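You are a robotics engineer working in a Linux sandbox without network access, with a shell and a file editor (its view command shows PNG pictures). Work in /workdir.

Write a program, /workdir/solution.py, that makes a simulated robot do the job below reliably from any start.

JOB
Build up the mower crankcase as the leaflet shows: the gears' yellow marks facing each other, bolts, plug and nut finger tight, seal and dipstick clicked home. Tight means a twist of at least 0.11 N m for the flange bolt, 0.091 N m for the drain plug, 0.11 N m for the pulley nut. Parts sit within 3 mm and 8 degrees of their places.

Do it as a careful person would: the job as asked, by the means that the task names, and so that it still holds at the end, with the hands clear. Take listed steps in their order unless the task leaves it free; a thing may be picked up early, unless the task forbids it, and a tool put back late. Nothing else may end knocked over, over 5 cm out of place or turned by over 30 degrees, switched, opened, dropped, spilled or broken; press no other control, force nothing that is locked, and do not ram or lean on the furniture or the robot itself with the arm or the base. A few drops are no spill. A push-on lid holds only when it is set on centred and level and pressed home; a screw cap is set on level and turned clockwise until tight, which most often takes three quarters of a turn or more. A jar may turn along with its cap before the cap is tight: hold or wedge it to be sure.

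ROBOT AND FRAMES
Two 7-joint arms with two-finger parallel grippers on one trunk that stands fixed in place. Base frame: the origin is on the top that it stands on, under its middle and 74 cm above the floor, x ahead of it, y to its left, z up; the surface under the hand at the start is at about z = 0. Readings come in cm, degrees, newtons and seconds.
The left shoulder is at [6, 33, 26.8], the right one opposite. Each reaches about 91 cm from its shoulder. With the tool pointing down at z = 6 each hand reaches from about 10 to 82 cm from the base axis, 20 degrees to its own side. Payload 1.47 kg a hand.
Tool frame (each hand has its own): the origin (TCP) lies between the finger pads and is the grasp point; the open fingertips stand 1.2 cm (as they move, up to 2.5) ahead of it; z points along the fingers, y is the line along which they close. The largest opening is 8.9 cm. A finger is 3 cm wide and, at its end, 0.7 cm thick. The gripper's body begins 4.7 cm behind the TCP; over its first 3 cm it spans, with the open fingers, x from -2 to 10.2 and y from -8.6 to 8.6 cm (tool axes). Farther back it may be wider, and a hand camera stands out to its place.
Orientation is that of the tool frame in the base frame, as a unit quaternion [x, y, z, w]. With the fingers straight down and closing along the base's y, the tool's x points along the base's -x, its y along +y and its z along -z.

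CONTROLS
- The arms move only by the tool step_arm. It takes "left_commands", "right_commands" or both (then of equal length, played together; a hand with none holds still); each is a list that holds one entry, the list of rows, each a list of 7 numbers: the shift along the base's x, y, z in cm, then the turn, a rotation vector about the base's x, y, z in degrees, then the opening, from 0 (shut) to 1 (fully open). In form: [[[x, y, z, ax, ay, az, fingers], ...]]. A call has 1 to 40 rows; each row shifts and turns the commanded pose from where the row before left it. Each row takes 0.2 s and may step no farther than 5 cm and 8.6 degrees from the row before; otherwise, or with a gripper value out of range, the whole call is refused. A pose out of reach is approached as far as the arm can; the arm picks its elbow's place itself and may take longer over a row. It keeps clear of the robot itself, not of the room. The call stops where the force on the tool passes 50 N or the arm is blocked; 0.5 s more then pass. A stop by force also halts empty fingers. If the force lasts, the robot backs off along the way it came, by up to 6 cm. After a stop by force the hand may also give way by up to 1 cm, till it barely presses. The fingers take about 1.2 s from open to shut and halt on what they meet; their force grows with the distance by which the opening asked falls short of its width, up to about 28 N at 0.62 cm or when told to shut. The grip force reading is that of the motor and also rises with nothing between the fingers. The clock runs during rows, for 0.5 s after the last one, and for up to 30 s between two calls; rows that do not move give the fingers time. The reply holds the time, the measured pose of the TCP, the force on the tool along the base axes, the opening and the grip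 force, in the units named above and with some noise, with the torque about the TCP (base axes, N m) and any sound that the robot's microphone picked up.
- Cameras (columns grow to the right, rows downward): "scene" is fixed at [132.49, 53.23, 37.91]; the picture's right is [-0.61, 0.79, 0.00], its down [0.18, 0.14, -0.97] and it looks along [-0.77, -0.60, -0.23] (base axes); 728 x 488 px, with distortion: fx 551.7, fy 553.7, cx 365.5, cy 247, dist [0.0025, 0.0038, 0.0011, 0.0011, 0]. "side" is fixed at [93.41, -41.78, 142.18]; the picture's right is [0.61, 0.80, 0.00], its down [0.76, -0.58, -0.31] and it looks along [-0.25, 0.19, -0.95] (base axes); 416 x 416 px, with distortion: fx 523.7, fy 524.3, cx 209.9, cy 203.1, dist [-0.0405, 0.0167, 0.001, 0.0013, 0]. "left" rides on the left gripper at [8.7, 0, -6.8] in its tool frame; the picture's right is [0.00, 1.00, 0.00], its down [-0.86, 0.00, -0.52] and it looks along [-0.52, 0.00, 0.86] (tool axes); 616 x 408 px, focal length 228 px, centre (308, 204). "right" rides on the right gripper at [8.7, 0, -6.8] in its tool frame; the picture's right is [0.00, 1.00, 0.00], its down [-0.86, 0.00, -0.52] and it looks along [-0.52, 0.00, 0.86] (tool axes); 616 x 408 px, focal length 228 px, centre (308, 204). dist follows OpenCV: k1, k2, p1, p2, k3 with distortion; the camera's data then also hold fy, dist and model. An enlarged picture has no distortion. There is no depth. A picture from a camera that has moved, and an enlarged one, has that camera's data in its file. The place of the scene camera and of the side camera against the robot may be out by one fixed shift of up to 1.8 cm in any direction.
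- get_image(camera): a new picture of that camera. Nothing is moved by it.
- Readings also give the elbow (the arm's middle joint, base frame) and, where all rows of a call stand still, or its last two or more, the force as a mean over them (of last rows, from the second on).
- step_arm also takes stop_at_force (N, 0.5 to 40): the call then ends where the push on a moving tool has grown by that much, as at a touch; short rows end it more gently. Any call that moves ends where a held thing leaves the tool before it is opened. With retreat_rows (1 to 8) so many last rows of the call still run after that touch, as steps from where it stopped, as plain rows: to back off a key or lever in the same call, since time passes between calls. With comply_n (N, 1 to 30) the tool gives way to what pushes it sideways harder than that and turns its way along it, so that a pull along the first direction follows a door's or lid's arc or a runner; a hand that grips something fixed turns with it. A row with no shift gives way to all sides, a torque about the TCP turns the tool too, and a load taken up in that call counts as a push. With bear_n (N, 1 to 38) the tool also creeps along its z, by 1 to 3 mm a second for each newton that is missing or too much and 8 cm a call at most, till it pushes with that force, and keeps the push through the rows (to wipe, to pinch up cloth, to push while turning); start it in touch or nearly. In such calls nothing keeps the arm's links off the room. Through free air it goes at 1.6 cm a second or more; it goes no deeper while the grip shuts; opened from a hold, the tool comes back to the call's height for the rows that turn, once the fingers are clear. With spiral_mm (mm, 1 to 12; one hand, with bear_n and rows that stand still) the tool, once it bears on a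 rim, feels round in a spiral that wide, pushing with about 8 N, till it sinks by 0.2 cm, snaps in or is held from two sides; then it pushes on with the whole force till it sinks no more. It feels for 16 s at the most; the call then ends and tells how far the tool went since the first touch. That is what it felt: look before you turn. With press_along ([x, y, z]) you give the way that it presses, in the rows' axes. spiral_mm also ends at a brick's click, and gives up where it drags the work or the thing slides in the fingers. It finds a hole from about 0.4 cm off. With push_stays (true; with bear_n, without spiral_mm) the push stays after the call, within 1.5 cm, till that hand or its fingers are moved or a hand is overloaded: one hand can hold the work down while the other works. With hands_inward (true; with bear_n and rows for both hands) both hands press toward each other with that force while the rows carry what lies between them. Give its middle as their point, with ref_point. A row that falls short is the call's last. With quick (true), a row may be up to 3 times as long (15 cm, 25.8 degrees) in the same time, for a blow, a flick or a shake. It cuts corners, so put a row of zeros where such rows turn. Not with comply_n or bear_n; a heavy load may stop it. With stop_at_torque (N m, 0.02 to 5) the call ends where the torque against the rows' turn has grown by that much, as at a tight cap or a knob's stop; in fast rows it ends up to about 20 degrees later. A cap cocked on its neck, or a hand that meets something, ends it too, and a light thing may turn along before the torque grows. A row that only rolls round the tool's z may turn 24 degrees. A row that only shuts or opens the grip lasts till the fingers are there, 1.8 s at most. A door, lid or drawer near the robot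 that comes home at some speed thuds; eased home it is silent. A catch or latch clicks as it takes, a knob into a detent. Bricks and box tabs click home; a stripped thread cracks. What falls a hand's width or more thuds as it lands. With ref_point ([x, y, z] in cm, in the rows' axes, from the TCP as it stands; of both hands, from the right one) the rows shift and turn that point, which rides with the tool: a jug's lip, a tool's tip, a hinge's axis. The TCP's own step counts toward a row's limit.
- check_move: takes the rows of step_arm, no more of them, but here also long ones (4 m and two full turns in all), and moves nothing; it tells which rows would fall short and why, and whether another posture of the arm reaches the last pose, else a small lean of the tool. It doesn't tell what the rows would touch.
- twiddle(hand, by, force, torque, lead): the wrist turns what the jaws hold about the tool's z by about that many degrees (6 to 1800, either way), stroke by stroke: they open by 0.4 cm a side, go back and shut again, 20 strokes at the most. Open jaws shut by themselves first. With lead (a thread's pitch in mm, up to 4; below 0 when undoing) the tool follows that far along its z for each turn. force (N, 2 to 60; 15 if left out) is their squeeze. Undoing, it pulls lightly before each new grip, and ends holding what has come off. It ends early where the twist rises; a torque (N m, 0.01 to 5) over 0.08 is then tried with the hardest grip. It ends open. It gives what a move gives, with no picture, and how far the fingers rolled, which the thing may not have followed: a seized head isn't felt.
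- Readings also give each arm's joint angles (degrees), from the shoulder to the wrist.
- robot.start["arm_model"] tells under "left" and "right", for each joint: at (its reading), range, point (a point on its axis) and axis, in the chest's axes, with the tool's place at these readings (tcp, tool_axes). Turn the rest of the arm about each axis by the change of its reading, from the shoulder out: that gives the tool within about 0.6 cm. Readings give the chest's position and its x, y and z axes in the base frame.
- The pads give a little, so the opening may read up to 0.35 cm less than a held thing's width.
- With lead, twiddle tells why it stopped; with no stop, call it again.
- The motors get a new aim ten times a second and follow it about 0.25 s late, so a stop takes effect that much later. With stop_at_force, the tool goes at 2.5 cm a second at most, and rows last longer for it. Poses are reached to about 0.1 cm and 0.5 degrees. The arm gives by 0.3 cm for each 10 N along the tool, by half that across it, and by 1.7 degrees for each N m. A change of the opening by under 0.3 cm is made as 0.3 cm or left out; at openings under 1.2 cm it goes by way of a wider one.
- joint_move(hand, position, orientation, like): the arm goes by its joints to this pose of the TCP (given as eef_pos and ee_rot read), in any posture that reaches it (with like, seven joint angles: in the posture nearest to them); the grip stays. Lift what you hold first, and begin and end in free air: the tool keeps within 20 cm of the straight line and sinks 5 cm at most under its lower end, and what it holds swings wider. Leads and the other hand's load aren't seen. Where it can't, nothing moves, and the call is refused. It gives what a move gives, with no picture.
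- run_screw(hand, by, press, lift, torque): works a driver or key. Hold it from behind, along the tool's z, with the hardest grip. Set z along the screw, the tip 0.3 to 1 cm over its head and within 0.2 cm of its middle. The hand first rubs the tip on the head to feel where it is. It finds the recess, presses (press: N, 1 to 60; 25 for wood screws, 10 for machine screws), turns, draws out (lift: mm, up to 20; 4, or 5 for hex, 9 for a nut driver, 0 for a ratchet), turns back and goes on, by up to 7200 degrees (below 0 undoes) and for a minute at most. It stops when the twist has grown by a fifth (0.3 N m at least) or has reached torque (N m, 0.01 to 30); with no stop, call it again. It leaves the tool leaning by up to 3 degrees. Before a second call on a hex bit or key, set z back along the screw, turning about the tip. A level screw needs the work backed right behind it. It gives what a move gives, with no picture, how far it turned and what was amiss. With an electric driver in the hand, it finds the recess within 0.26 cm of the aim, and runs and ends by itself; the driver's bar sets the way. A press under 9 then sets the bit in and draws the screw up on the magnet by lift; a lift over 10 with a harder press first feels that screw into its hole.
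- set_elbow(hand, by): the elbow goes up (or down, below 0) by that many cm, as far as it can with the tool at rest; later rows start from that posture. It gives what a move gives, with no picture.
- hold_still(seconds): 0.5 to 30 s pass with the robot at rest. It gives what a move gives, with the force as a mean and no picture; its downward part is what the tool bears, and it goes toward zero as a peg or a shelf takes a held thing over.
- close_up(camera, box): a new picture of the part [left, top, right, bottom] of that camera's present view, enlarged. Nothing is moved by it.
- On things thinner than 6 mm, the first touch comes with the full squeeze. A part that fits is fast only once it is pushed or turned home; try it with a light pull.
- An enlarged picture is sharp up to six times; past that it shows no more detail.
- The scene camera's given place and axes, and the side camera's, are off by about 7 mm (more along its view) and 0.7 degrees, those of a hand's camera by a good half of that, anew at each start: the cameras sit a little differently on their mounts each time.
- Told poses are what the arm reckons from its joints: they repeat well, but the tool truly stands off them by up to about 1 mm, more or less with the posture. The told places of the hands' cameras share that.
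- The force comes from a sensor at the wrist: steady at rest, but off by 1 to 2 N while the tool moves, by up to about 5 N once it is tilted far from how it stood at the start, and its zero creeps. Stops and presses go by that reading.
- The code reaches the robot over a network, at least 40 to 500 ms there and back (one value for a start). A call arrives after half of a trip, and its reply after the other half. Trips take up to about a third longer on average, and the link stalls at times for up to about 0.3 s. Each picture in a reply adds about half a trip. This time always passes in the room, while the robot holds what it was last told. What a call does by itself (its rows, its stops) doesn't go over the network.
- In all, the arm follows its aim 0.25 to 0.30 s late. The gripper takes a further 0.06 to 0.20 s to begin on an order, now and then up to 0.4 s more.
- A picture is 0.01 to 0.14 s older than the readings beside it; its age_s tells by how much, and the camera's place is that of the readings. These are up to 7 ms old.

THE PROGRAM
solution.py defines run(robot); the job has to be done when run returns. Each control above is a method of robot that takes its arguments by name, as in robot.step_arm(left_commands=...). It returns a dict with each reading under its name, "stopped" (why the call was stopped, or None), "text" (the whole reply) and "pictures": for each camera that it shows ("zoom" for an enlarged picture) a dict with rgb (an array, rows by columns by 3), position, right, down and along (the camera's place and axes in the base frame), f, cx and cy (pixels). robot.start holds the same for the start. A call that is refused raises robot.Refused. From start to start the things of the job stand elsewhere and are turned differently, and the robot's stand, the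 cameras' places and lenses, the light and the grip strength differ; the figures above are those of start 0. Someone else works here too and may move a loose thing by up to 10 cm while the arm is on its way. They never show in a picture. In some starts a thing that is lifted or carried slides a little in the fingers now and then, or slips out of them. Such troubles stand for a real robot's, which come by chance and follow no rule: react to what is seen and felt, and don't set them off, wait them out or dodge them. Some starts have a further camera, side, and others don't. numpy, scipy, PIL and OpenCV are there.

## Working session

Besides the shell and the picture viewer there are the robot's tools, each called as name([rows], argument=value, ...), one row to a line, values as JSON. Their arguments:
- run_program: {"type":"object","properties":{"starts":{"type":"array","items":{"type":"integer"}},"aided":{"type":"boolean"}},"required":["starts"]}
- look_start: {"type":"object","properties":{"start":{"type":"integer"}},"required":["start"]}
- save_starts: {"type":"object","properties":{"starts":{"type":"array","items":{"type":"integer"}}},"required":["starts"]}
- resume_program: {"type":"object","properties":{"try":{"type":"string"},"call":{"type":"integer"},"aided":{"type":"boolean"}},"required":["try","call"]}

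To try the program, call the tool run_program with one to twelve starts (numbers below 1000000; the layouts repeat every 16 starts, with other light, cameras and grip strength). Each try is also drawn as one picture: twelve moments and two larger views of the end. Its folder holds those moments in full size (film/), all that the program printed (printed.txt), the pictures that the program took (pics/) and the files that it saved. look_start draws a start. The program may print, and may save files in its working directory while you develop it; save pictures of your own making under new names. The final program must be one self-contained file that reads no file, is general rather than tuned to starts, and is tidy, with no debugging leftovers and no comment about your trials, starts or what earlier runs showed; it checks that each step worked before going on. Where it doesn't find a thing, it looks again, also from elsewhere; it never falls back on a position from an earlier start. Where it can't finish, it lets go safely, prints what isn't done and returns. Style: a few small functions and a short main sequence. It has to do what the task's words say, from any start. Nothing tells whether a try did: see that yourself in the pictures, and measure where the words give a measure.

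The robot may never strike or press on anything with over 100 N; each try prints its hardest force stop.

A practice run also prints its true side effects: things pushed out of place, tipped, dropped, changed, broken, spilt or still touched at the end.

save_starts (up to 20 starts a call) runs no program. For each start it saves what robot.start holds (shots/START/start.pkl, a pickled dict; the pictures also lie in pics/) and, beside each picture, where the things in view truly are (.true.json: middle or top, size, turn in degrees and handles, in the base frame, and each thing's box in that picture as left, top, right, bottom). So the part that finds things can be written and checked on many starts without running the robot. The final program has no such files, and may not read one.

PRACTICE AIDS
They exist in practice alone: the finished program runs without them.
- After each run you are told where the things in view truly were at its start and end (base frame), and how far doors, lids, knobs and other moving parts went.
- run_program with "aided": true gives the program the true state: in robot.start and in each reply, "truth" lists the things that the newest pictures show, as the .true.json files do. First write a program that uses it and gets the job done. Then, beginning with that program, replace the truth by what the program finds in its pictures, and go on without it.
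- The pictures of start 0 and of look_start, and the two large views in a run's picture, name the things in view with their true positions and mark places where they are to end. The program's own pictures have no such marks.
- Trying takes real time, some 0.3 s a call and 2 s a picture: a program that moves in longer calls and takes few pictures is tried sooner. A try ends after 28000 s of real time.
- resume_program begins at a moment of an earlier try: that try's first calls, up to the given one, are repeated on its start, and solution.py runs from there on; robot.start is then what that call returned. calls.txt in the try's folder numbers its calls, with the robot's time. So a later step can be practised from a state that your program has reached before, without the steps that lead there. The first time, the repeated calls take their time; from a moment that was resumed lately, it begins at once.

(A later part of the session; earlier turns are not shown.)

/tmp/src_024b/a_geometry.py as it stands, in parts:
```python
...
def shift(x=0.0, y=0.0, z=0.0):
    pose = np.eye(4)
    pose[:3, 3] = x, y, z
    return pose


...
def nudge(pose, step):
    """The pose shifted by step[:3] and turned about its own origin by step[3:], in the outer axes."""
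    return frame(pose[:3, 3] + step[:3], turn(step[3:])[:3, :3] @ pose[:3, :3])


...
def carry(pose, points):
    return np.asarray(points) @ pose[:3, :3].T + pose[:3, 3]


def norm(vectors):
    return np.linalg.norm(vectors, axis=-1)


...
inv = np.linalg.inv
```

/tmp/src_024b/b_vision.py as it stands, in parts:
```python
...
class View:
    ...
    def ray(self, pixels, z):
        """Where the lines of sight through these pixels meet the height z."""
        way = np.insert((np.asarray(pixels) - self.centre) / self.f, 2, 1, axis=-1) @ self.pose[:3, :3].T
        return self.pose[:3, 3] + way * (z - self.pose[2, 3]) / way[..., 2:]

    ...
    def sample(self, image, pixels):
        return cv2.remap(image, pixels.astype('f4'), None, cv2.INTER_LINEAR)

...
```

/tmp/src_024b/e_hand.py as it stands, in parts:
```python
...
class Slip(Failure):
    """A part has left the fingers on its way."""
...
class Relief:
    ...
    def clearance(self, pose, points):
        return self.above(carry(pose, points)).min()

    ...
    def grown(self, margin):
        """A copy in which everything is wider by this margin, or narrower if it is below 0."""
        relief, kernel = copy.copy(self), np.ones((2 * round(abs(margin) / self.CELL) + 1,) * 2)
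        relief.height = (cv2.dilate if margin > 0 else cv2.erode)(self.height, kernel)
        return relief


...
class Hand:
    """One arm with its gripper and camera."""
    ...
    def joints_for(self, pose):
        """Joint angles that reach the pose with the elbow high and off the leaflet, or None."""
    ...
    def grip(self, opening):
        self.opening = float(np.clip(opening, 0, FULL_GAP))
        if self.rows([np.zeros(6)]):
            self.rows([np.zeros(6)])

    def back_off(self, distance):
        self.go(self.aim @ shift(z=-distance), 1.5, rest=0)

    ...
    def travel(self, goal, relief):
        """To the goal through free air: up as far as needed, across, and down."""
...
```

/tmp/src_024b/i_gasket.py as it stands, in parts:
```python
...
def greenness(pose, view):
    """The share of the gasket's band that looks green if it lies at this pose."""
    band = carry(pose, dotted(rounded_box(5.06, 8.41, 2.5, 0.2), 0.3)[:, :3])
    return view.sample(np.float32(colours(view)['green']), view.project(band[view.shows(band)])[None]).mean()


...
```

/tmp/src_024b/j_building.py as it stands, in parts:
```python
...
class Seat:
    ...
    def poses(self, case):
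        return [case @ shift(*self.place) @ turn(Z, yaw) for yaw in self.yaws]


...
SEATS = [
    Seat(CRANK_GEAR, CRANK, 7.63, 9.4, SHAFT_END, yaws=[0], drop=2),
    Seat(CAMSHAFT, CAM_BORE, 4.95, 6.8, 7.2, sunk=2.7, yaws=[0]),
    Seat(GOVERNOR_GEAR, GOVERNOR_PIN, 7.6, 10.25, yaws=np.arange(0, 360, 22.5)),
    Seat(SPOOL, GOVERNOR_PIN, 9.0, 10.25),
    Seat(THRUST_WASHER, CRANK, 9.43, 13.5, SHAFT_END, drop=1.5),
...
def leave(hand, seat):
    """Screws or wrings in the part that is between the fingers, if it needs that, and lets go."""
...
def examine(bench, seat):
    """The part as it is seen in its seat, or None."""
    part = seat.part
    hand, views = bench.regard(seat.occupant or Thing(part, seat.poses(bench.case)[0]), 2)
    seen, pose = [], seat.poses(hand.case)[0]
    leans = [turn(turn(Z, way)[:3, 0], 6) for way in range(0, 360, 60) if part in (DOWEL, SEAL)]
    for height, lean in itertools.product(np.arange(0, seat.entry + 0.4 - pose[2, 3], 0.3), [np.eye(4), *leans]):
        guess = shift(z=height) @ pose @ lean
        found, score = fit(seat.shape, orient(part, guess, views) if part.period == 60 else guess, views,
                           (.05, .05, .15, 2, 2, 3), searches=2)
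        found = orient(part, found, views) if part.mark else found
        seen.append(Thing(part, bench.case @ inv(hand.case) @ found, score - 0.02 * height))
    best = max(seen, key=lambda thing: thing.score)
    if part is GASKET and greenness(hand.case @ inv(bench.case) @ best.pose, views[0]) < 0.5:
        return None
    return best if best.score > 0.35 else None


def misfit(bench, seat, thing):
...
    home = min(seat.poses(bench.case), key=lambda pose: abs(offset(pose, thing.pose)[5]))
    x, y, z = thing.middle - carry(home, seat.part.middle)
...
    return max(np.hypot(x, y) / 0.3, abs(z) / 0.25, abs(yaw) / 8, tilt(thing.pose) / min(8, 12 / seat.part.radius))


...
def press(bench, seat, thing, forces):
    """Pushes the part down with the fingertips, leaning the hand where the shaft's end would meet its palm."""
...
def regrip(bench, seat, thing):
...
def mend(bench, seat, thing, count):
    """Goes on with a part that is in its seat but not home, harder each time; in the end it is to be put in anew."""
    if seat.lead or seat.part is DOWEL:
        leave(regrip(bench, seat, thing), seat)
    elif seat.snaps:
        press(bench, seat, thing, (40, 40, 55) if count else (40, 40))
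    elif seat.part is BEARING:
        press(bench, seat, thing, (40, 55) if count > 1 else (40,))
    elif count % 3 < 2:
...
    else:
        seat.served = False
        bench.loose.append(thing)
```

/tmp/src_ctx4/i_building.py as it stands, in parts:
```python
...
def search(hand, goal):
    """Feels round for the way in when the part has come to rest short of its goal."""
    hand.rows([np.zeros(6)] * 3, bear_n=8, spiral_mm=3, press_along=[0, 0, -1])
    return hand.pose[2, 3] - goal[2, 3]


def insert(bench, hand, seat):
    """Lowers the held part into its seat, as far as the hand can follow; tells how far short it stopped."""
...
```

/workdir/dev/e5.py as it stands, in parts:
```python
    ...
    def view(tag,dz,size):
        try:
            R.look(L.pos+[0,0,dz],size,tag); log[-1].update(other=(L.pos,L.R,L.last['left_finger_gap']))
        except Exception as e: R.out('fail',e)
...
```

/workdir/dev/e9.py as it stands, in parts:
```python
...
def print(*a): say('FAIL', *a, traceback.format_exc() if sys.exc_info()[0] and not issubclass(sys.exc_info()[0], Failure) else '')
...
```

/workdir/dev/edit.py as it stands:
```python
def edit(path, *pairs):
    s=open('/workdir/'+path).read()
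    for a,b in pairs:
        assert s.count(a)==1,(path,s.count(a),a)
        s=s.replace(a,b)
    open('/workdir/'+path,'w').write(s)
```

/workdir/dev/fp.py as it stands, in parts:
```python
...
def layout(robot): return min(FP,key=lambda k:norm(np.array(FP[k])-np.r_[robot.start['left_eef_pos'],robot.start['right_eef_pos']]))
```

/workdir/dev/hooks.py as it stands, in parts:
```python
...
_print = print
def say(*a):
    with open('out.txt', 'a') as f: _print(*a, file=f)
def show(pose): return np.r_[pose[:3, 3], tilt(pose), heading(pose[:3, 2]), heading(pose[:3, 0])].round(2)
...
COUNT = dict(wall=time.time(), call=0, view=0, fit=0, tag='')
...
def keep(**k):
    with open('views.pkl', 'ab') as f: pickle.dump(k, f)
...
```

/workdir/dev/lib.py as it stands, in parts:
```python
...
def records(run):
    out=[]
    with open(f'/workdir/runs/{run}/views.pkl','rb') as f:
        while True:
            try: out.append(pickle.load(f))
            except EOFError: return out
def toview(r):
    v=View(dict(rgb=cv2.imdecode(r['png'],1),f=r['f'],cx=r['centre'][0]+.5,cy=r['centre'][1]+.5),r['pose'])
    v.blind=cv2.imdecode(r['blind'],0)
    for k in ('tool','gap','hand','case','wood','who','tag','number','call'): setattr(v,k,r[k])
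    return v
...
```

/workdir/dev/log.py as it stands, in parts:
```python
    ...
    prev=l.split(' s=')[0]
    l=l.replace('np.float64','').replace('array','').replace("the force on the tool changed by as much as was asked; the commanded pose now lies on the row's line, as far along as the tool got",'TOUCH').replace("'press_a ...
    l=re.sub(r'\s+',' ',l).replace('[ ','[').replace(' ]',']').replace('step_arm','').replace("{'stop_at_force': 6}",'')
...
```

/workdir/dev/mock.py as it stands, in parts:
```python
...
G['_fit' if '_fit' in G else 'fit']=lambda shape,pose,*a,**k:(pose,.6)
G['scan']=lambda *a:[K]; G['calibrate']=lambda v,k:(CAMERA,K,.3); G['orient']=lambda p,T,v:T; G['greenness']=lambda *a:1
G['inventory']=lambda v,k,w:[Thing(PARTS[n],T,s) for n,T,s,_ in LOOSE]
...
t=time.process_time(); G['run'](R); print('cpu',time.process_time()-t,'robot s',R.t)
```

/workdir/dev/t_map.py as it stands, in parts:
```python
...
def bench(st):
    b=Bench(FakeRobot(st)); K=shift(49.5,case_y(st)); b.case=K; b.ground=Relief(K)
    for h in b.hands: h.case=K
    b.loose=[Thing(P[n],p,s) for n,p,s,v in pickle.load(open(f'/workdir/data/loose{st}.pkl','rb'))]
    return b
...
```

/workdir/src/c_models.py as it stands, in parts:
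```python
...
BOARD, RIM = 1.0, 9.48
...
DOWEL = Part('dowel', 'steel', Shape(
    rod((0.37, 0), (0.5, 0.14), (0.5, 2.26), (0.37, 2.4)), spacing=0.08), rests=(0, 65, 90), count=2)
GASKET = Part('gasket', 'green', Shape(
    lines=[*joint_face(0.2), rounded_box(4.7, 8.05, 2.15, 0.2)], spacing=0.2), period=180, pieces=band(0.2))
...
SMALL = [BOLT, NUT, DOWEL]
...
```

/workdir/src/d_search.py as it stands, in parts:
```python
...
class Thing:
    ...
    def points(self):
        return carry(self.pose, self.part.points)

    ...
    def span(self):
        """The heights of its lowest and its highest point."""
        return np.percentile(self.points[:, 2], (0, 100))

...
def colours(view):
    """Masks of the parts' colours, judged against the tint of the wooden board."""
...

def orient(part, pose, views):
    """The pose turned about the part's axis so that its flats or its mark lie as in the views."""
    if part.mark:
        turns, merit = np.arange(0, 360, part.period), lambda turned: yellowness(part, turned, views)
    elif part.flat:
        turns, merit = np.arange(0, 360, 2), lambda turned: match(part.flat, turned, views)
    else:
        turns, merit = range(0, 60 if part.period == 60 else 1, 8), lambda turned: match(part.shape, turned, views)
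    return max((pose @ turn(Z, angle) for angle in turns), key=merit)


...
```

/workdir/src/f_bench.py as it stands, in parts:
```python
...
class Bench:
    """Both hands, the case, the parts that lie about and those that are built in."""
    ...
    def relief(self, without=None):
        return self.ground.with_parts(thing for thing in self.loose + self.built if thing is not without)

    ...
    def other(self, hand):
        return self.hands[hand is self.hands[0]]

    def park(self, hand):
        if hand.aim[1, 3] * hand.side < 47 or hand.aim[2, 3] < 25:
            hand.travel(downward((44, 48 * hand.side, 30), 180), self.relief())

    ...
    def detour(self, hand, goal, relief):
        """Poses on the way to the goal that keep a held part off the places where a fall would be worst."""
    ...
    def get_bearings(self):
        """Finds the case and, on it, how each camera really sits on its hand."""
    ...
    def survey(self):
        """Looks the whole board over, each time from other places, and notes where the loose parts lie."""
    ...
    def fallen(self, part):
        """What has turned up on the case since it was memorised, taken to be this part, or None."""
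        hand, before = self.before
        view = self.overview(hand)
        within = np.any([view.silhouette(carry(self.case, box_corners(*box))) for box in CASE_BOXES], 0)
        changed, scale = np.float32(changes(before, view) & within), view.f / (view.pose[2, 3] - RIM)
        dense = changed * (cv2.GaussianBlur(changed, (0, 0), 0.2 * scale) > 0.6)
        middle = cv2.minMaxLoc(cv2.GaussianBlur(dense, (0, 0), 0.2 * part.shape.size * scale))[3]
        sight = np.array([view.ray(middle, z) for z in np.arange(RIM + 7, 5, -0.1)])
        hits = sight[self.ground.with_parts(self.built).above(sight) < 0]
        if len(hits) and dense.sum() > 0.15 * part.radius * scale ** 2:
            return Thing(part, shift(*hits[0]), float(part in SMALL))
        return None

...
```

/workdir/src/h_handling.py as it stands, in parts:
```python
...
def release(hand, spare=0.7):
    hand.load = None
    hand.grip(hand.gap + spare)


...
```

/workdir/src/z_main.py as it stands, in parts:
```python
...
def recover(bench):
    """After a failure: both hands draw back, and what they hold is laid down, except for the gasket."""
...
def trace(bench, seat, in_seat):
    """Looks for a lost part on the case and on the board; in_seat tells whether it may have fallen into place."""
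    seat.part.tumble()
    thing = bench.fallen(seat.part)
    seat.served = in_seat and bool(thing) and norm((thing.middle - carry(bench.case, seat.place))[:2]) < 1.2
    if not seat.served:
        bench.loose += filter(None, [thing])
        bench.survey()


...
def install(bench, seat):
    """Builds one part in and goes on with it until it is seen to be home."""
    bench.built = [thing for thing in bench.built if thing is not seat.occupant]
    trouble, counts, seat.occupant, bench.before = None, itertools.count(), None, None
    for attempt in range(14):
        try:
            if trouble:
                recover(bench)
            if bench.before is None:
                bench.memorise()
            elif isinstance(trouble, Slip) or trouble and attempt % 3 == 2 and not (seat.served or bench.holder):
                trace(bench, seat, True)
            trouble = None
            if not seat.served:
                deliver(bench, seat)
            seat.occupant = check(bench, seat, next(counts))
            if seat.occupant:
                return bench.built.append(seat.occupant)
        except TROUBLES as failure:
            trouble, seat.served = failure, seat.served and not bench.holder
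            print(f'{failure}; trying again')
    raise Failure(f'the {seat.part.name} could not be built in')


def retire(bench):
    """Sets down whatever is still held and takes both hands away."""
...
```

```bash
cd /workdir; grep -h EXAMINE runs/02[012]_*/out.txt | sed 's/array//g; s/np.float64//g' | python3 -c "
import sys,re,collections
D=collections.defaultdict(list)
for l in sys.stdin:
    m=re.search(r'EXAMINE (.*?) \(.*\]\), ([0-9.]+), .misfit., ([0-9.]+)',l)
    if m: D[m[1]].append(float(m[2]))
for k,v in D.items(): print(k,sorted(v)[:5],sorted(v)[len(v)//2],len(v))"
python3 - <<'EOF'
import sys; sys.path.insert(0,'dev')
from edit import edit
edit('src/d_search.py',("""def orient(part, pose, views):
""","""def colouring(part, shape, pose, view):
    \"\"\"The share of the shape's edges at this pose that lie by the part's colour.\"\"\"
    near = cv2.dilate(np.float32(colours(view)[part.colour]), np.ones((7, 7)))
    return view.sample(near, view.trace(shape, pose)[1][None]).mean()


def orient(part, pose, views):
"""))
EOF
cat > /tmp/te2.py <<'EOF'
import sys; sys.path.insert(0,'/tmp')
from hard import *
for run in ('024_start38','024_start39','024_start41','024_start43','023_start34','023_start37','023_start44','023_start47'):
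    R=records(run); S=None; E={}
    for r in R:
        if r['kind']=='state': S=r
        if r['kind']=='view' and r['who'].startswith('regard<examine'): E.setdefault(S['step'],[]).append(r)
    out=[]
    for k,src,idx in ((3,3,-2),(4,4,-2),(5,5,0),(5,5,-2),(8,8,-2),(14,14,0),(14,14,-2),(15,15,-2),(16,16,-2),(3,2,0),(4,2,-2),(5,4,-2),(14,9,-2)):
        if src not in E: continue
        v=toview(E[src][idx]); seat=SEATS[k]
        try: c=colouring(seat.part,seat.shape,shift(z=3*(k==src==5 and idx==0))@seat.poses(v.case)[0],v)
        except cv2.error: c=-1
        out.append(f"{k}{seat.part.name[:6]}{'' if k==src else '(empty)'} {c:.2f}")
    print(run[-2:],' | '.join(out))
EOF
python3 /tmp/te2.py
```

```text
38 3govern 1.00 | 4thrust 0.46 | 5bearin 0.27 | 5bearin 0.30 | 8gasket 0.99 | 14seal 0.98 | 14seal 0.99 | 15dipsti 1.00 | 16drain  0.94 | 3govern(empty) 0.00 | 4thrust(empty) 0.00 | 5bearin(empty) 0.00 | 14seal(empty) 0.00
39 3govern 1.00 | 4thrust 0.44 | 5bearin 0.29 | 5bearin 0.29 | 8gasket 0.99 | 14seal 0.95 | 14seal 0.95 | 15dipsti 0.81 | 16drain  0.73 | 3govern(empty) 0.00 | 4thrust(empty) 0.00 | 5bearin(empty) 0.00 | 14seal(empty) 0.00
41 3govern 1.00 | 4thrust 0.34 | 8gasket 0.99 | 14seal 0.89 | 14seal 0.95 | 15dipsti 0.83 | 16drain  0.95 | 3govern(empty) 0.00 | 4thrust(empty) 0.01 | 5bearin(empty) 0.01 | 14seal(empty) 0.00
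43 3govern 0.85 | 4thrust 0.59 | 5bearin 0.26 | 5bearin 0.26 | 8gasket 1.00 | 14seal 0.93 | 14seal 0.95 | 15dipsti 1.00 | 16drain  0.99 | 3govern(empty) 0.00 | 4thrust(empty) 0.00 | 5bearin(empty) 0.00 | 14seal(empty) 0.00
34 3govern 1.00 | 4thrust 0.46 | 5bearin 0.25 | 5bearin 0.30 | 8gasket 0.99 | 14seal 0.84 | 14seal 0.92 | 15dipsti 1.00 | 16drain  0.86 | 3govern(empty) 0.00 | 4thrust(empty) 0.00 | 5bearin(empty) 0.00 | 14seal(empty) 0.00
37 3govern 0.90 | 4thrust 0.55 | 5bearin 0.19 | 5bearin 0.21 | 8gasket 0.97 | 14seal 0.85 | 14seal 0.80 | 15dipsti 0.79 | 16drain  0.61 | 3govern(empty) 0.00 | 4thrust(empty) 0.00 | 5bearin(empty) 0.00 | 14seal(empty) 0.00
44 3govern 0.98 | 4thrust 0.53 | 5bearin 0.12 | 5bearin 0.22 | 8gasket 1.00 | 14seal 0.98 | 14seal 0.96 | 15dipsti 0.88 | 16drain  0.94 | 3govern(empty) 0.00 | 4thrust(empty) 0.00 | 5bearin(empty) 0.00 | 14seal(empty) 0.00
47 3govern 0.97 | 4thrust 0.34 | 5bearin 0.25 | 5bearin 0.26 | 8gasket 1.00 | 14seal 0.96 | 14seal 0.97 | 15dipsti 1.00 | 16drain  0.74 | 3govern(empty) 0.00 | 4thrust(empty) 0.00 | 5bearin(empty) 0.00 | 14seal(empty) 0.00
```

```bash
cd /workdir; for d in runs/0[12]*_start*; do [ -f $d/out.txt ] || continue; n=$(grep -c "^ pick" $d/out.txt); s=$(grep -E "stopped SLIP|left the tool|not seen in the fingers|closed to" $d/out.txt | sed -E 's/.*t=([0-9]+) . ([a-z_]+)(\[[0-9]+\])? +(\{.*\})? *([a-z_<]+) p=.*SLIP the (.*) slipped.*/\6@\5/; s/FAIL the fingers closed to/cl/; s/; trying again//; s/FAIL the//' | cut -c1-60 | tr '\n' ';'); [ $n -gt 8 ] && echo "${d:5} picks $n: $s" | cut -c1-420; done
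```

```text
021_start0 picks 48: governor spool@swing<travel<bring<line_up<deliver; dowel is not seen in the fingers;dowel@swing<travel<bring<line_up<deliver;  #1341 t=2716 l step_arm[1]  grip<close_on<pick<pick p=[57.;  #1370 t=2762 r step_arm[4]  go<go<rise p=[ 49.42 -11.9   1; right arm stopped: stopped in row 4 (right hand): the held ;
021_start1 picks 17: governor gear@go<go<pick; bearing is not seen in the fingers; bearing is not seen in the fingers; bearing is not seen in the fingers;bearing@swing<travel<bring<line_up<deliver;dowel@swing<travel<bring<line_up;
021_start10 picks 26: bolt@swing<travel<bring<lay_down<lay_down;
021_start13 picks 40: cl 2.12 cm on the bolt;  #988 t=1799 l step_arm[4]  go<go<rise p=[49.49  3.13 18.33; left arm stopped: stopped in row 4 (left hand): the held th;
021_start14 picks 33:   #1551 t=2984 r step_arm[4]  go<go<rise p=[ 49.48 -11.86  1; right arm stopped: stopped in row 4 (right hand): the held ;
021_start3 picks 18:   #292 t=487 l step_arm[5]  go<go<rise p=[49.6   3.19 15.26]; left arm stopped: stopped in row 3 (left hand): the held th;  #498 t=825 r step_arm[14]  go<go<take_gasket p=[ 41.45 -33; right arm stopped: stopped in row 13 (right hand): the held;  #894 t=1751 l step_arm[4]  go<go<rise p=[49.61  3.2  18.29; left arm stopped: stopped in row 4 (left hand): the held th;
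021_start4 picks 27: dipstick@go<go<pick;
021_start8 picks 29:  bearing is not seen in the fingers; bearing is not seen in the fingers; bearing is not seen in the fingers; bearing is not seen in the fingers; bearing is not seen in the fingers; bearing is not seen in the fingers; bearing is not seen in the fingers;cl 1.81 cm on the bolt;cl 1.73 cm on the dipstick;
023_start34 picks 24:   #549 t=878 r step_arm[6]  recover<install p=[ 41.44 -33.67;bolt@swing<travel<bring<line_up<deliver;  #1050 t=2163 l step_arm[1]  grip<close_on<pick<pick p=[64.;
023_start37 picks 23:   #302 t=434 r step_arm[6]  go<go<press p=[49.42 -1.69 14.39;  #318 t=458 r step_arm[6]  go<go<press p=[49.5  -1.84 13.97;seal@go<go<pick;  #1476 t=2548 r step_arm[6]  go<go<press p=[49.56 -1.75 15.;dipstick@swing<travel<bring<line_up<deliver;
023_start44 picks 36: 
023_start47 picks 23: camshaft@swing<travel<bring<line_up<deliver;drain plug@go<go<pick;
024_start38 picks 24:   #364 t=630 l step_arm[8]  go<go<press p=[49.36  7.92 13.59;  #499 t=875 r step_arm[1]  grip<release<lay_gasket<deliver ;cl 0.00 cm on the bolt ;
024_start39 picks 22:   #557 t=1148 r step_arm[3]  go<go<back_off p=[49.35 -3.9  1;
024_start41 picks 24: cl 0.00 cm on the governor spool ;bearing@swing<travel<bring<line_up<deliver;
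024_start43 picks 22:   #348 t=526 r step_arm[8]  go<go<press p=[49.56 -2.   13.75;  #891 t=1868 r step_arm[8]  go<go<press p=[49.43 -1.9  15.7;
```

```bash
cd /workdir; python3 - <<'EOF'
import sys; sys.path.insert(0,'dev')
from edit import edit
edit('src/j_building.py',("""    if part is GASKET and greenness(hand.case @ inv(bench.case) @ best.pose, views[0]) < 0.5:
        return None
    return best if best.score > 0.35 else None
""","""    if best.score < (0.52 if part in SMALL else 0.45):
        return None
    share = colouring(part, seat.shape, hand.case @ inv(bench.case) @ best.pose, views[0])
    return best if part.colour in ('grey', 'steel') or share > (0.7 if part is GASKET else 0.05) else None
"""),
("""    if seat.lead or seat.part is DOWEL:
        leave(regrip(bench, seat, thing), seat)
""","""    if seat.lead or seat.part is DOWEL and count % 3 != 1:
        leave(regrip(bench, seat, thing), seat)
    elif seat.part is DOWEL:
        press(bench, seat, thing, (25,))
"""))
edit('src/f_bench.py',("""0.2 * part.shape.size * scale))[3]
        sight = np.array([view.ray(middle, z) for z in np.arange(RIM + 7, 5, -0.1)])
""","""0.2 * min(part.shape.size, 10) * scale))[3]
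        top = max([RIM, *(thing.span[1] for thing in self.built)])
        sight = np.array([view.ray(middle, z) for z in np.arange(top, 5, -0.1)])
"""))
edit('src/z_main.py',("""    seat.served = in_seat and bool(thing) and norm((thing.middle - carry(bench.case, seat.place))[:2]) < 1.2
""","""    away = norm((thing.middle - carry(bench.case, seat.place))[:2]) if thing else np.inf
    seat.served = in_seat and away < 0.5 + seat.part.radius
"""))
EOF
cat > dev/e10.py <<'EOF'
class Timeout(BaseException): pass
PLAN={0:[0,1,2,3,4,5,6],1:[6,7,8,9,10,14,15,16,17,18,19]}
DROP=dict(armed=False,limit=1e9); RNG=np.random.default_rng(5)
_bring, _call2 = Bench.bring, Hand.call
def call2(self, control, **a):
    if self.readings['time_s']>DROP['limit']: DROP['limit']=1e9; raise Timeout()
    return _call2(self, control, **a)
Hand.call=call2
def bring(self, hand, goal):
    if DROP['armed'] and sys._getframe(1).f_code.co_name in ('line_up','lay_gasket'):
        DROP['armed']=False; self.park(self.other(hand)); rel=self.relief()
        stops=[hand.aim,*(self.detour(hand,goal,rel) if hand.load.part.radius<4 else ()),goal]
        P=np.array([carry(s,hand.load.middle)[:2] for s in stops]); run=np.r_[0,np.cumsum(norm(np.diff(P,axis=0)))]
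        for _ in range(20):
            s=max(run[-1]-RNG.uniform(*DROP['range']),0); at=np.array([np.interp(s,run,P[:,k]) for k in (0,1)])
            pose=shift(*(at-P[-1]),RNG.uniform(1,3))@goal
            if hand.load.part.radius<4: pose=nudge(pose,np.r_[0,0,0,RNG.normal(0,6,2),0])
            while rel.grown(.8).clearance(pose,hand.points())<1.2: pose=shift(z=.5)@pose
            if hand.joints_for(pose) is not None: break
        hand.travel(pose,rel); name=hand.load.part.name
        say(' DROP',name,show(inv(self.case)@hand.held)); hand.load=None; hand.grip(min(hand.gap+2,8.8))
        if name=='gasket': hand.back_off(3)
        DROP['limit']=hand.readings['time_s']+DROP['time']
        raise Slip(f'the {name} was dropped')
    return _bring(self, hand, goal)
Bench.bring=bring
def screw_in(hand, seat): release(hand); seat.fast=True
def drops(robot, steps, dropped, time_=520):
    global RNG
    say('layout', layout(robot)); b = Bench(robot); bad = []; COUNT['bench'] = b
    RNG=np.random.default_rng(int(abs(robot.start['left_eef_pos'][0])*100)+DROP.get('seed',0))
    b.get_bearings(); b.survey()
    for k in steps:
        seat=SEATS[k]; COUNT['step']=k
        say('STEP', k, seat.part.name, 'call', COUNT['call'], 't', b.hands[0].readings['time_s'])
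        keep(kind='state', step=k, call=COUNT['call'], case=b.case, hands=[(h.camera, h.case, h.wood, h.aim, h.opening) for h in b.hands],
             things=[[(t.part.name, t.pose, t.score, t.vague) for t in g] for g in (b.loose, b.built)])
        DROP.update(armed=k in dropped, time=time_, range=(4,18) if k in (8,9) else (2,14), limit=b.hands[0].readings['time_s']+600)
        try: install(b, seat)
        except (Exception,Timeout) as e:
            DROP['limit']=1e9
            say('GAVE UP', traceback.format_exc() if not isinstance(e, (Failure,Timeout)) else repr(e)); bad.append(k)
            try: recover(b)
            except Exception: say('FAIL2', traceback.format_exc()); break
            if k in (0,9): break
    DROP['limit']=1e9
    _print('bad', bad, 'last', k); retire(b)
    say('END t', b.hands[0].readings['time_s'], 'wall', time.time() - COUNT['wall'], 'cpu', time.process_time())
def run(robot):
    L=layout(robot)
    if L in (0,1,3): drops(robot,[0,1,2,3,4,5,6],[0,1,2,3,4,5,6])
    else: drops(robot,[6,7,8,9,14,15,16,17,18,19],[14,15,16,17,18,19])
EOF
python3 dev/build.py dev/fp.py dev/e9.py; sed -i "s/G\['greenness'\]=lambda \*a:1/G['greenness']=G['colouring']=lambda *a:1/" dev/mock.py; python3 dev/mock.py 3;  python3 dev/build.py dev/fp.py dev/e9.py dev/e10.py; timeout 200 python3 dev/mock.py 3; grep -E "DROP|GAVE|Error" runs/mock/out.txt | head -20
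```

```text
2139 lines
bad [] last 19
2192 lines
bad [0] last 0
 DROP crank gear [  4.75 -13.35  20.29   4.28 -33.81   0.07]
GAVE UP Failure('the crank gear could not be built in')
```

```bash
cd /workdir && ls && wc -l src/*.py && ls dev && cat dev/e10.py
```

```text
data
dev
pics
runs
shots
solution.py
src
start0
tmp
    76 src/a_geometry.py
   228 src/b_vision.py
   156 src/c_models.py
   260 src/d_search.py
   319 src/e_hand.py
   199 src/f_bench.py
   115 src/g_grasps.py
   264 src/h_handling.py
    78 src/i_gasket.py
   232 src/j_building.py
    92 src/z_main.py
  2019 total
build.py
core0.py
e1.py
e10.py
e2.py
e3.py
e4.py
e5.py
e6.py
e7.py
e8.py
e9.py
edit.py
find.py
fp.py
hooks.py
lib.py
log.py
lowers.py
mock.py
mont.py
t_exam.py
t_insp.py
t_inv.py
t_loose.py
t_map.py
t_plan.py
t_room.py
util.py
views.py
class Timeout(BaseException): pass
PLAN={0:[0,1,2,3,4,5,6],1:[6,7,8,9,10,14,15,16,17,18,19]}
DROP=dict(armed=False,limit=1e9); RNG=np.random.default_rng(5)
_bring, _call2 = Bench.bring, Hand.call
def call2(self, control, **a):
    if self.readings['time_s']>DROP['limit']: DROP['limit']=1e9; raise Timeout()
    return _call2(self, control, **a)
Hand.call=call2
def bring(self, hand, goal):
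    if DROP['armed'] and sys._getframe(1).f_code.co_name in ('line_up','lay_gasket'):
        DROP['armed']=False; self.park(self.other(hand)); rel=self.relief()
        stops=[hand.aim,*(self.detour(hand,goal,rel) if hand.load.part.radius<4 else ()),goal]
        P=np.array([carry(s,hand.load.middle)[:2] for s in stops]); run=np.r_[0,np.cumsum(norm(np.diff(P,axis=0)))]
        for _ in range(20):
            s=max(run[-1]-RNG.uniform(*DROP['range']),0); at=np.array([np.interp(s,run,P[:,k]) for k in (0,1)])
            pose=shift(*(at-P[-1]),RNG.uniform(1,3))@goal
            if hand.load.part.radius<4: pose=nudge(pose,np.r_[0,0,0,RNG.normal(0,6,2),0])
            while rel.grown(.8).clearance(pose,hand.points())<1.2: pose=shift(z=.5)@pose
            if hand.joints_for(pose) is not None: break
        hand.travel(pose,rel); name=hand.load.part.name
        say(' DROP',name,show(inv(self.case)@hand.held)); hand.load=None; hand.grip(min(hand.gap+2,8.8))
        if name=='gasket': hand.back_off(3)
        DROP['limit']=hand.readings['time_s']+DROP['time']
        raise Slip(f'the {name} was dropped')
    return _bring(self, hand, goal)
Bench.bring=bring
def screw_in(hand, seat): release(hand); seat.fast=True
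def drops(robot, steps, dropped, time_=520):
    global RNG
    say('layout', layout(robot)); b = Bench(robot); bad = []; COUNT['bench'] = b
    RNG=np.random.default_rng(int(abs(robot.start['left_eef_pos'][0])*100)+DROP.get('seed',0))
    b.get_bearings(); b.survey()
    for k in steps:
        seat=SEATS[k]; COUNT['step']=k
        say('STEP', k, seat.part.name, 'call', COUNT['call'], 't', b.hands[0].readings['time_s'])
        keep(kind='state', step=k, call=COUNT['call'], case=b.case, hands=[(h.camera, h.case, h.wood, h.aim, h.opening) for h in b.hands],
             things=[[(t.part.name, t.pose, t.score, t.vague) for t in g] for g in (b.loose, b.built)])
        DROP.update(armed=k in dropped, time=time_, range=(4,18) if k in (8,9) else (2,14), limit=b.hands[0].readings['time_s']+600)
        try: install(b, seat)
        except (Exception,Timeout) as e:
            DROP['limit']=1e9
            say('GAVE UP', traceback.format_exc() if not isinstance(e, (Failure,Timeout)) else repr(e)); bad.append(k)
            try: recover(b)
            except Exception: say('FAIL2', traceback.format_exc()); break
            if k in (0,9): break
    DROP['limit']=1e9
    _print('bad', bad, 'last', k); retire(b)
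    say('END t', b.hands[0].readings['time_s'], 'wall', time.time() - COUNT['wall'], 'cpu', time.process_time())
def run(robot):
    L=layout(robot)
    if L in (0,1,3): drops(robot,[0,1,2,3,4,5,6],[0,1,2,3,4,5,6])
    else: drops(robot,[6,7,8,9,14,15,16,17,18,19],[14,15,16,17,18,19])
```

```bash
cd /workdir && cat src/z_main.py src/j_building.py
```

```text
# ---------------------------------------------------------------- the job

TROUBLES = Failure, ValueError, cv2.error  # the last two arise where a picture shows too little to work on


def recover(bench):
    """After a failure: both hands draw back, and what they hold is laid down, except for the gasket."""
    for hand in sorted(bench.hands, key=lambda hand: hand.load is not None):
        hand.aim = hand.pose
        if hand.gap < 0.08:
            hand.load = None
        if hand.pose[2, 3] < 24:
            hand.move(shift(z=4) @ hand.aim if hand.load or tilt(hand.aim) > 150 else hand.aim @ shift(z=-4), 1.0)
    for hand in bench.hands:
        if hand.load and hand.load.part is not GASKET:
            lay_down(bench, hand)


def trace(bench, seat, in_seat):
    """Looks for a lost part on the case and on the board; in_seat tells whether it may have fallen into place."""
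    seat.part.tumble()
    thing = bench.fallen(seat.part)
    away = norm((thing.middle - carry(bench.case, seat.place))[:2]) if thing else np.inf
    seat.served = in_seat and away < 0.5 + seat.part.radius
    if not seat.served:
        bench.loose += filter(None, [thing])
        bench.survey()


def check(bench, seat, count):
    """Looks at the part in its seat, which has been done count times before; mends it unless it is home."""
    thing = examine(bench, seat)
    if thing is None:
        return trace(bench, seat, False)
    bench.loose = [other for other in bench.loose if not other.same(thing)]
    share = 0.7 if count < 2 else 1
    if not (seat.fast and misfit(bench, seat, thing) < share):
        return mend(bench, seat, thing, count)
    return thing if seat.part is not CAMSHAFT or retime(bench, seat, thing, 8 * share) else None


def install(bench, seat):
    """Builds one part in and goes on with it until it is seen to be home."""
    bench.built = [thing for thing in bench.built if thing is not seat.occupant]
    trouble, counts, seat.occupant, bench.before = None, itertools.count(), None, None
    for attempt in range(14):
        try:
            if trouble:
                recover(bench)
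            if bench.before is None:
                bench.memorise()
            elif isinstance(trouble, Slip) or trouble and attempt % 3 == 2 and not (seat.served or bench.holder):
                trace(bench, seat, True)
            trouble = None
            if not seat.served:
                deliver(bench, seat)
            seat.occupant = check(bench, seat, next(counts))
            if seat.occupant:
                return bench.built.append(seat.occupant)
        except TROUBLES as failure:
            trouble, seat.served = failure, seat.served and not bench.holder
            print(f'{failure}; trying again')
    raise Failure(f'the {seat.part.name} could not be built in')


def retire(bench):
    """Sets down whatever is still held and takes both hands away."""
    with contextlib.suppress(*TROUBLES):
        recover(bench)
    for hand in bench.hands:
        with contextlib.suppress(*TROUBLES):
            if hand.load:
                hand.sink(hand.pose[2, 3])
                release(hand)
                hand.back_off(4)
            bench.park(hand)


def run(robot):
    bench = Bench(robot)
    try:
        bench.get_bearings()
        bench.survey()
        for seat in SEATS:
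            install(bench, seat)
            if seat.part is GOVERNOR_GEAR:  # meshing it may have turned the marked gears
                install(bench, SEATS[1])
    except TROUBLES as failure:
        print(f'Stopped: {failure}. Not done:', ', '.join(seat.part.name for seat in SEATS if not seat.occupant))
    retire(bench)


# ---------------------------------------------------------------- building in

class Seat:
    """Where a part belongs.

    entry: the height at which it starts to meet its mate. top: the height at which it is clear of everything.
    free: the height down to which it goes before it has to be pressed or screwed. lead: its thread's pitch in mm.
    snaps: whether it clicks home. sunk: how much of it is then hard to see. yaws: the turns in which it may sit.
    drop: how far it may slide down by itself where the hand cannot follow.
    """

    def __init__(self, part, place, z, entry, top=None, free=None, lead=0, snaps=False, sunk=0.0,
                 yaws=range(0, 360, 30), drop=0.5):
        self.part, self.place, self.entry, self.top = part, np.array([*place, z]), entry, top or entry
        self.free, self.lead, self.snaps, self.yaws, self.drop = free or z, lead, snaps, yaws, drop
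        self.shape = part.shape.upper(sunk - 0.01)
        self.served, self.fast, self.occupant = False, not (lead or snaps), None

    def poses(self, case):
        return [case @ shift(*self.place) @ turn(Z, yaw) for yaw in self.yaws]


SHAFT_END = CRANK_STEPS[-1][1]
SEATS = [
    Seat(CRANK_GEAR, CRANK, 7.63, 9.4, SHAFT_END, yaws=[0], drop=2),
    Seat(CAMSHAFT, CAM_BORE, 4.95, 6.8, 7.2, sunk=2.7, yaws=[0]),
    Seat(GOVERNOR_GEAR, GOVERNOR_PIN, 7.6, 10.25, yaws=np.arange(0, 360, 22.5)),
    Seat(SPOOL, GOVERNOR_PIN, 9.0, 10.25),
    Seat(THRUST_WASHER, CRANK, 9.43, 13.5, SHAFT_END, drop=1.5),
    Seat(BEARING, CRANK, 9.63, 13.5, SHAFT_END, free=12.95),
    *[Seat(DOWEL, hole, 8.5, RIM, free=8.95, sunk=2.0) for hole in DOWEL_HOLES],
    Seat(GASKET, (0, 0), RIM, 10.9, SHAFT_END, yaws=[0, 180]),
    Seat(COVER, (0, 0), LID, 11.0, SHAFT_END, yaws=[0]),
    *[Seat(BOLT, hole, 8.7, 11.28, free=9.5, lead=1.25, sunk=2.58) for hole in BOLT_HOLES],
    Seat(SEAL, CRANK, 12.13, 13.5, SHAFT_END, free=12.9, snaps=True, sunk=0.65),
    Seat(DIPSTICK, DIPSTICK_HOLE, 7.74, 11.78, free=8.4, snaps=True, sunk=4.04),
    Seat(PLUG, DRAIN_HOLE, 11.13, 12.03, free=11.8, lead=1.25, sunk=0.9),
    Seat(PULLEY, CRANK, 13.5, 15.5, SHAFT_END, yaws=[0]),
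    Seat(PULLEY_WASHER, CRANK, 15.5, SHAFT_END, drop=0.8),
    Seat(NUT, CRANK, 15.8, SHAFT_END, free=16.8, lead=1.5)]
TWIST = 0.18


def line_up(bench, hand, seat):
    """Brings the held part to just over its mate; gives the height to which the hand can take it."""
    _, pose, drop = placing(bench, hand, seat, Grasp(inv(hand.load.pose), hand.gap + 0.2))
    if pose is None:
        raise Failure(f'the {seat.part.name} lies badly in the fingers')
    bench.bring(hand, shift(z=seat.top + 0.9 - pose[2, 3]) @ pose @ inv(hand.load.pose))
    seat.served, hand.snapped = True, False
    measure(hand)
    lowest = max(seat.free, pose[2, 3] + drop)
    pose = bench.sight(hand, pose[:3, 3]) @ inv(hand.case) @ pose
    for height in sorted({seat.top + 0.25, seat.entry + 0.6, seat.entry + 0.2}, reverse=True):
        if lowest < height < hand.held[2, 3] - 0.2:
            hand.feel(shift(z=height - pose[2, 3]) @ pose @ inv(hand.load.pose))
    return lowest


def mesh(hand, seat, lowest):
    """Lifts, turns and lowers a gear whose teeth stand on those of its mate, until they pass between them."""
    for share in (0.2, -0.4, 0.6, -0.8, 0.9):
        if lowest + 0.4 < hand.held[2, 3] < seat.entry - 0.6:
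            hand.rise(0.6, 0.3)
            hand.twist(share * seat.part.period)
            hand.sink(hand.held[2, 3] - lowest + 0.1, 5)


def lower(hand, seat, lowest):
    """Takes the held part down, feeling round where it stands on a rim; tells whether it got there."""
    for force in (5, 6, 12):
        beyond = 0.03 * force if lowest == seat.free else 0
        hand.sink(max(hand.held[2, 3] - lowest, 0) + beyond, force)
        if seat.part in (CAMSHAFT, GOVERNOR_GEAR):
            mesh(hand, seat, lowest)
        if hand.held[2, 3] < lowest + 0.2:
            break
        if force < 7:
            hand.rows([np.zeros(6)] * 3, bear_n=8, spiral_mm=3, press_along=[0, 0, -1])
    measure(hand)
    return hand.held[2, 3] < lowest + 0.25


def screw_in(hand, seat):
    """Turns the part between the fingers until it is tight."""
    for _ in range(4):
        reply = hand.call('twiddle', hand=hand.name, by=1800, force=15, torque=TWIST, lead=seat.lead)
        hand.aim, hand.opening = hand.pose, hand.gap
        seat.fast = 'rose to the torque' in reply['text']
        if seat.fast or reply['stopped']:
            break


def wring(hand):
    """Works a tight part in by twisting it to and fro under a push, which makes the arm give way outwards."""
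    hand.grip(0)
    for force, times in ((8, 1), (12, 2)):
        rows = np.outer(([5] * 4 + [-5] * 8 + [5] * 4) * times, [0, 0, 0, 0, 0, 1.0])
        rows[:4, :3] = -0.0025 * force * hand.outward(hand.pose[:3, 3])
        hand.rows(rows, bear_n=force, press_along=[0, 0, -1], comply_n=2)


def leave(hand, seat):
    """Screws or wrings in the part that is between the fingers, if it needs that, and lets go."""
    hand.load = None
    seat.fast |= seat.snaps and hand.snapped
    if seat.part is DOWEL:
        wring(hand)
    screw_in(hand, seat) if seat.lead else release(hand)
    hand.rise(4)


def deliver(bench, seat):
    """Fetches the part and leaves it in its seat."""
    if seat.part is GASKET:
        return lay_gasket(bench, bench.holder or take_gasket(bench, seat), seat)
    hand = next(filter(None, (fetch(bench, seat) for _ in range(4))), None)
    if hand is None:
        raise Failure(f'the {seat.part.name} lies badly')
    for _ in range(3):
        if lower(hand, seat, line_up(bench, hand, seat)):
            return leave(hand, seat)
        hand.rise(seat.top + 1.5 - hand.held[2, 3], 0.5)
        measure(hand)
    raise Failure(f'the {seat.part.name} does not go in')


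def examine(bench, seat):
    """The part as it is seen in its seat, or None."""
    part = seat.part
    hand, views = bench.regard(seat.occupant or Thing(part, seat.poses(bench.case)[0]), 2)
    seen, pose = [], seat.poses(hand.case)[0]
    leans = [turn(turn(Z, way)[:3, 0], 6) for way in range(0, 360, 60) if part in (DOWEL, SEAL)]
    for height, lean in itertools.product(np.arange(0, seat.entry + 0.4 - pose[2, 3], 0.3), [np.eye(4), *leans]):
        guess = shift(z=height) @ pose @ lean
        found, score = fit(seat.shape, orient(part, guess, views) if part.period == 60 else guess, views,
                           (.05, .05, .15, 2, 2, 3), searches=2)
        found = orient(part, found, views) if part.mark else found
        seen.append(Thing(part, bench.case @ inv(hand.case) @ found, score - 0.02 * height))
    best = max(seen, key=lambda thing: thing.score)
    if best.score < (0.52 if part in SMALL else 0.45):
        return None
    share = colouring(part, seat.shape, hand.case @ inv(bench.case) @ best.pose, views[0])
    return best if part.colour in ('grey', 'steel') or share > (0.7 if part is GASKET else 0.05) else None


def misfit(bench, seat, thing):
    """How far the part is from home, as a share of what is allowed; the turn of a marked gear is judged apart."""
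    home = min(seat.poses(bench.case), key=lambda pose: abs(offset(pose, thing.pose)[5]))
    x, y, z = thing.middle - carry(home, seat.part.middle)
    yaw = offset(home, thing.pose)[5] * (len(seat.yaws) <= 2 and not seat.part.mark)
    return max(np.hypot(x, y) / 0.3, abs(z) / 0.25, abs(yaw) / 8, tilt(thing.pose) / min(8, 12 / seat.part.radius))


# For pressing with the fingertips: the opening and the places on the part's top.
PRESSES = {GOVERNOR_GEAR: (1.2, [(0, 0)]), GASKET: (1.3, DOWEL_HOLES), COVER: (3.4, [CRANK])}


def press(bench, seat, thing, forces):
    """Pushes the part down with the fingertips, leaning the hand where the shaft's end would meet its palm."""
    gap, places = PRESSES.get(seat.part, (2.3 if tuple(seat.place[:2]) == CRANK else 0, [(0, 0)]))
    relief, points = bench.relief(), gripper(gap)
    for place in places:
        top = carry(bench.case, seat.place + [*place, seat.part.height])
        poses = [downward(top, yaw, pitch) @ shift(1.25 * np.sign(pitch), 0, -fingertip(gap))
                 for yaw in range(0, 360, 30) for pitch in (0, 34)]
        options = [(strain(hand, pose) + 0.02 * (180 - tilt(pose)), hand, pose) for pose in poses
                   if relief.clearance(shift(z=0.15) @ pose, points) > 0 for hand in bench.hands]
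        cost, hand, pose = min(options, key=lambda option: option[0], default=(np.inf, None, None))
        if cost == np.inf:
            raise Failure(f'there is no room to press the {seat.part.name}')
        pose, above = hand.case @ inv(bench.case) @ pose, thing.points[:, 2].max() - top[2] + 1
        hand.grip(gap)
        bench.bring(hand, shift(z=max(above, seat.top + 1 - top[2])) @ pose)
        hand.feel(shift(z=above - 0.7) @ pose)
        hand.snapped = False
        for force in forces:
            if not hand.snapped:
                hand.push(np.clip(hand.pose[2, 3] - pose[2, 3], 0, above), force)
                hand.go(shift(z=hand.pose[2, 3] - pose[2, 3] + 0.4) @ pose, 0.5)
        seat.fast |= seat.snaps and (hand.snapped or max(forces) > 40)
        hand.rise(max(4, seat.top + 1 - top[2]))


def regrip(bench, seat, thing):
    """Brings open fingers round the part in its seat once more; gives their hand."""
    for _, hand, grasp, opening in pick_options(bench, thing, top_grasps(seat.part)):
        bench.tried.append(thing.pose @ grasp.tool)
        hand.grip(opening)
        bench.bring(hand, thing.pose @ grasp.tool @ shift(z=-3.5))
        reach_for(hand, Thing(seat.part, bench.sight(hand, thing.middle) @ inv(bench.case) @ thing.pose), grasp)
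        return hand
    raise Failure(f'the fingers have no room at the {seat.part.name}')


def retime(bench, seat, cam, limit):
    """Whether the yellow marks face each other; if they do not, the camshaft is meshed anew and turned."""
    crank = examine(bench, SEATS[0])
    if crank is None:
        raise Failure('the crank gear is not seen in its place')
    crank_yaw, cam_yaw = (offset(bench.case, gear.pose)[5] for gear in (crank, cam))
    if max(abs(crank_yaw), abs(cam_yaw)) < limit:
        return True
    hand = regrip(bench, seat, cam)
    close_on(hand, Thing(CAMSHAFT, hand.case @ inv(bench.case) @ cam.pose), HANDLES[CAMSHAFT][0])
    skipped = round((crank_yaw + 2 * cam_yaw) / CRANK_GEAR.period)
    if skipped:
        hand.rise(1.2, 0.3)
        hand.twist(-skipped * CAMSHAFT.period)
        lower(hand, seat, seat.free)
    hand.twist(wrap(crank_yaw + 2 * cam_yaw, CRANK_GEAR.period) / 4 - offset(hand.case, hand.held)[5])
    leave(hand, seat)
    return False


def mend(bench, seat, thing, count):
    """Goes on with a part that is in its seat but not home, harder each time; in the end it is to be put in anew."""
    if seat.lead or seat.part is DOWEL and count % 3 != 1:
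        leave(regrip(bench, seat, thing), seat)
    elif seat.part is DOWEL:
        press(bench, seat, thing, (25,))
    elif seat.snaps:
        press(bench, seat, thing, (40, 40, 55) if count else (40, 40))
    elif seat.part is BEARING:
        press(bench, seat, thing, (40, 55) if count > 1 else (40,))
    elif count % 3 < 2:
        press(bench, seat, thing, (15,) if count % 3 else (8,))
    else:
        seat.served = False
        bench.loose.append(thing)
```

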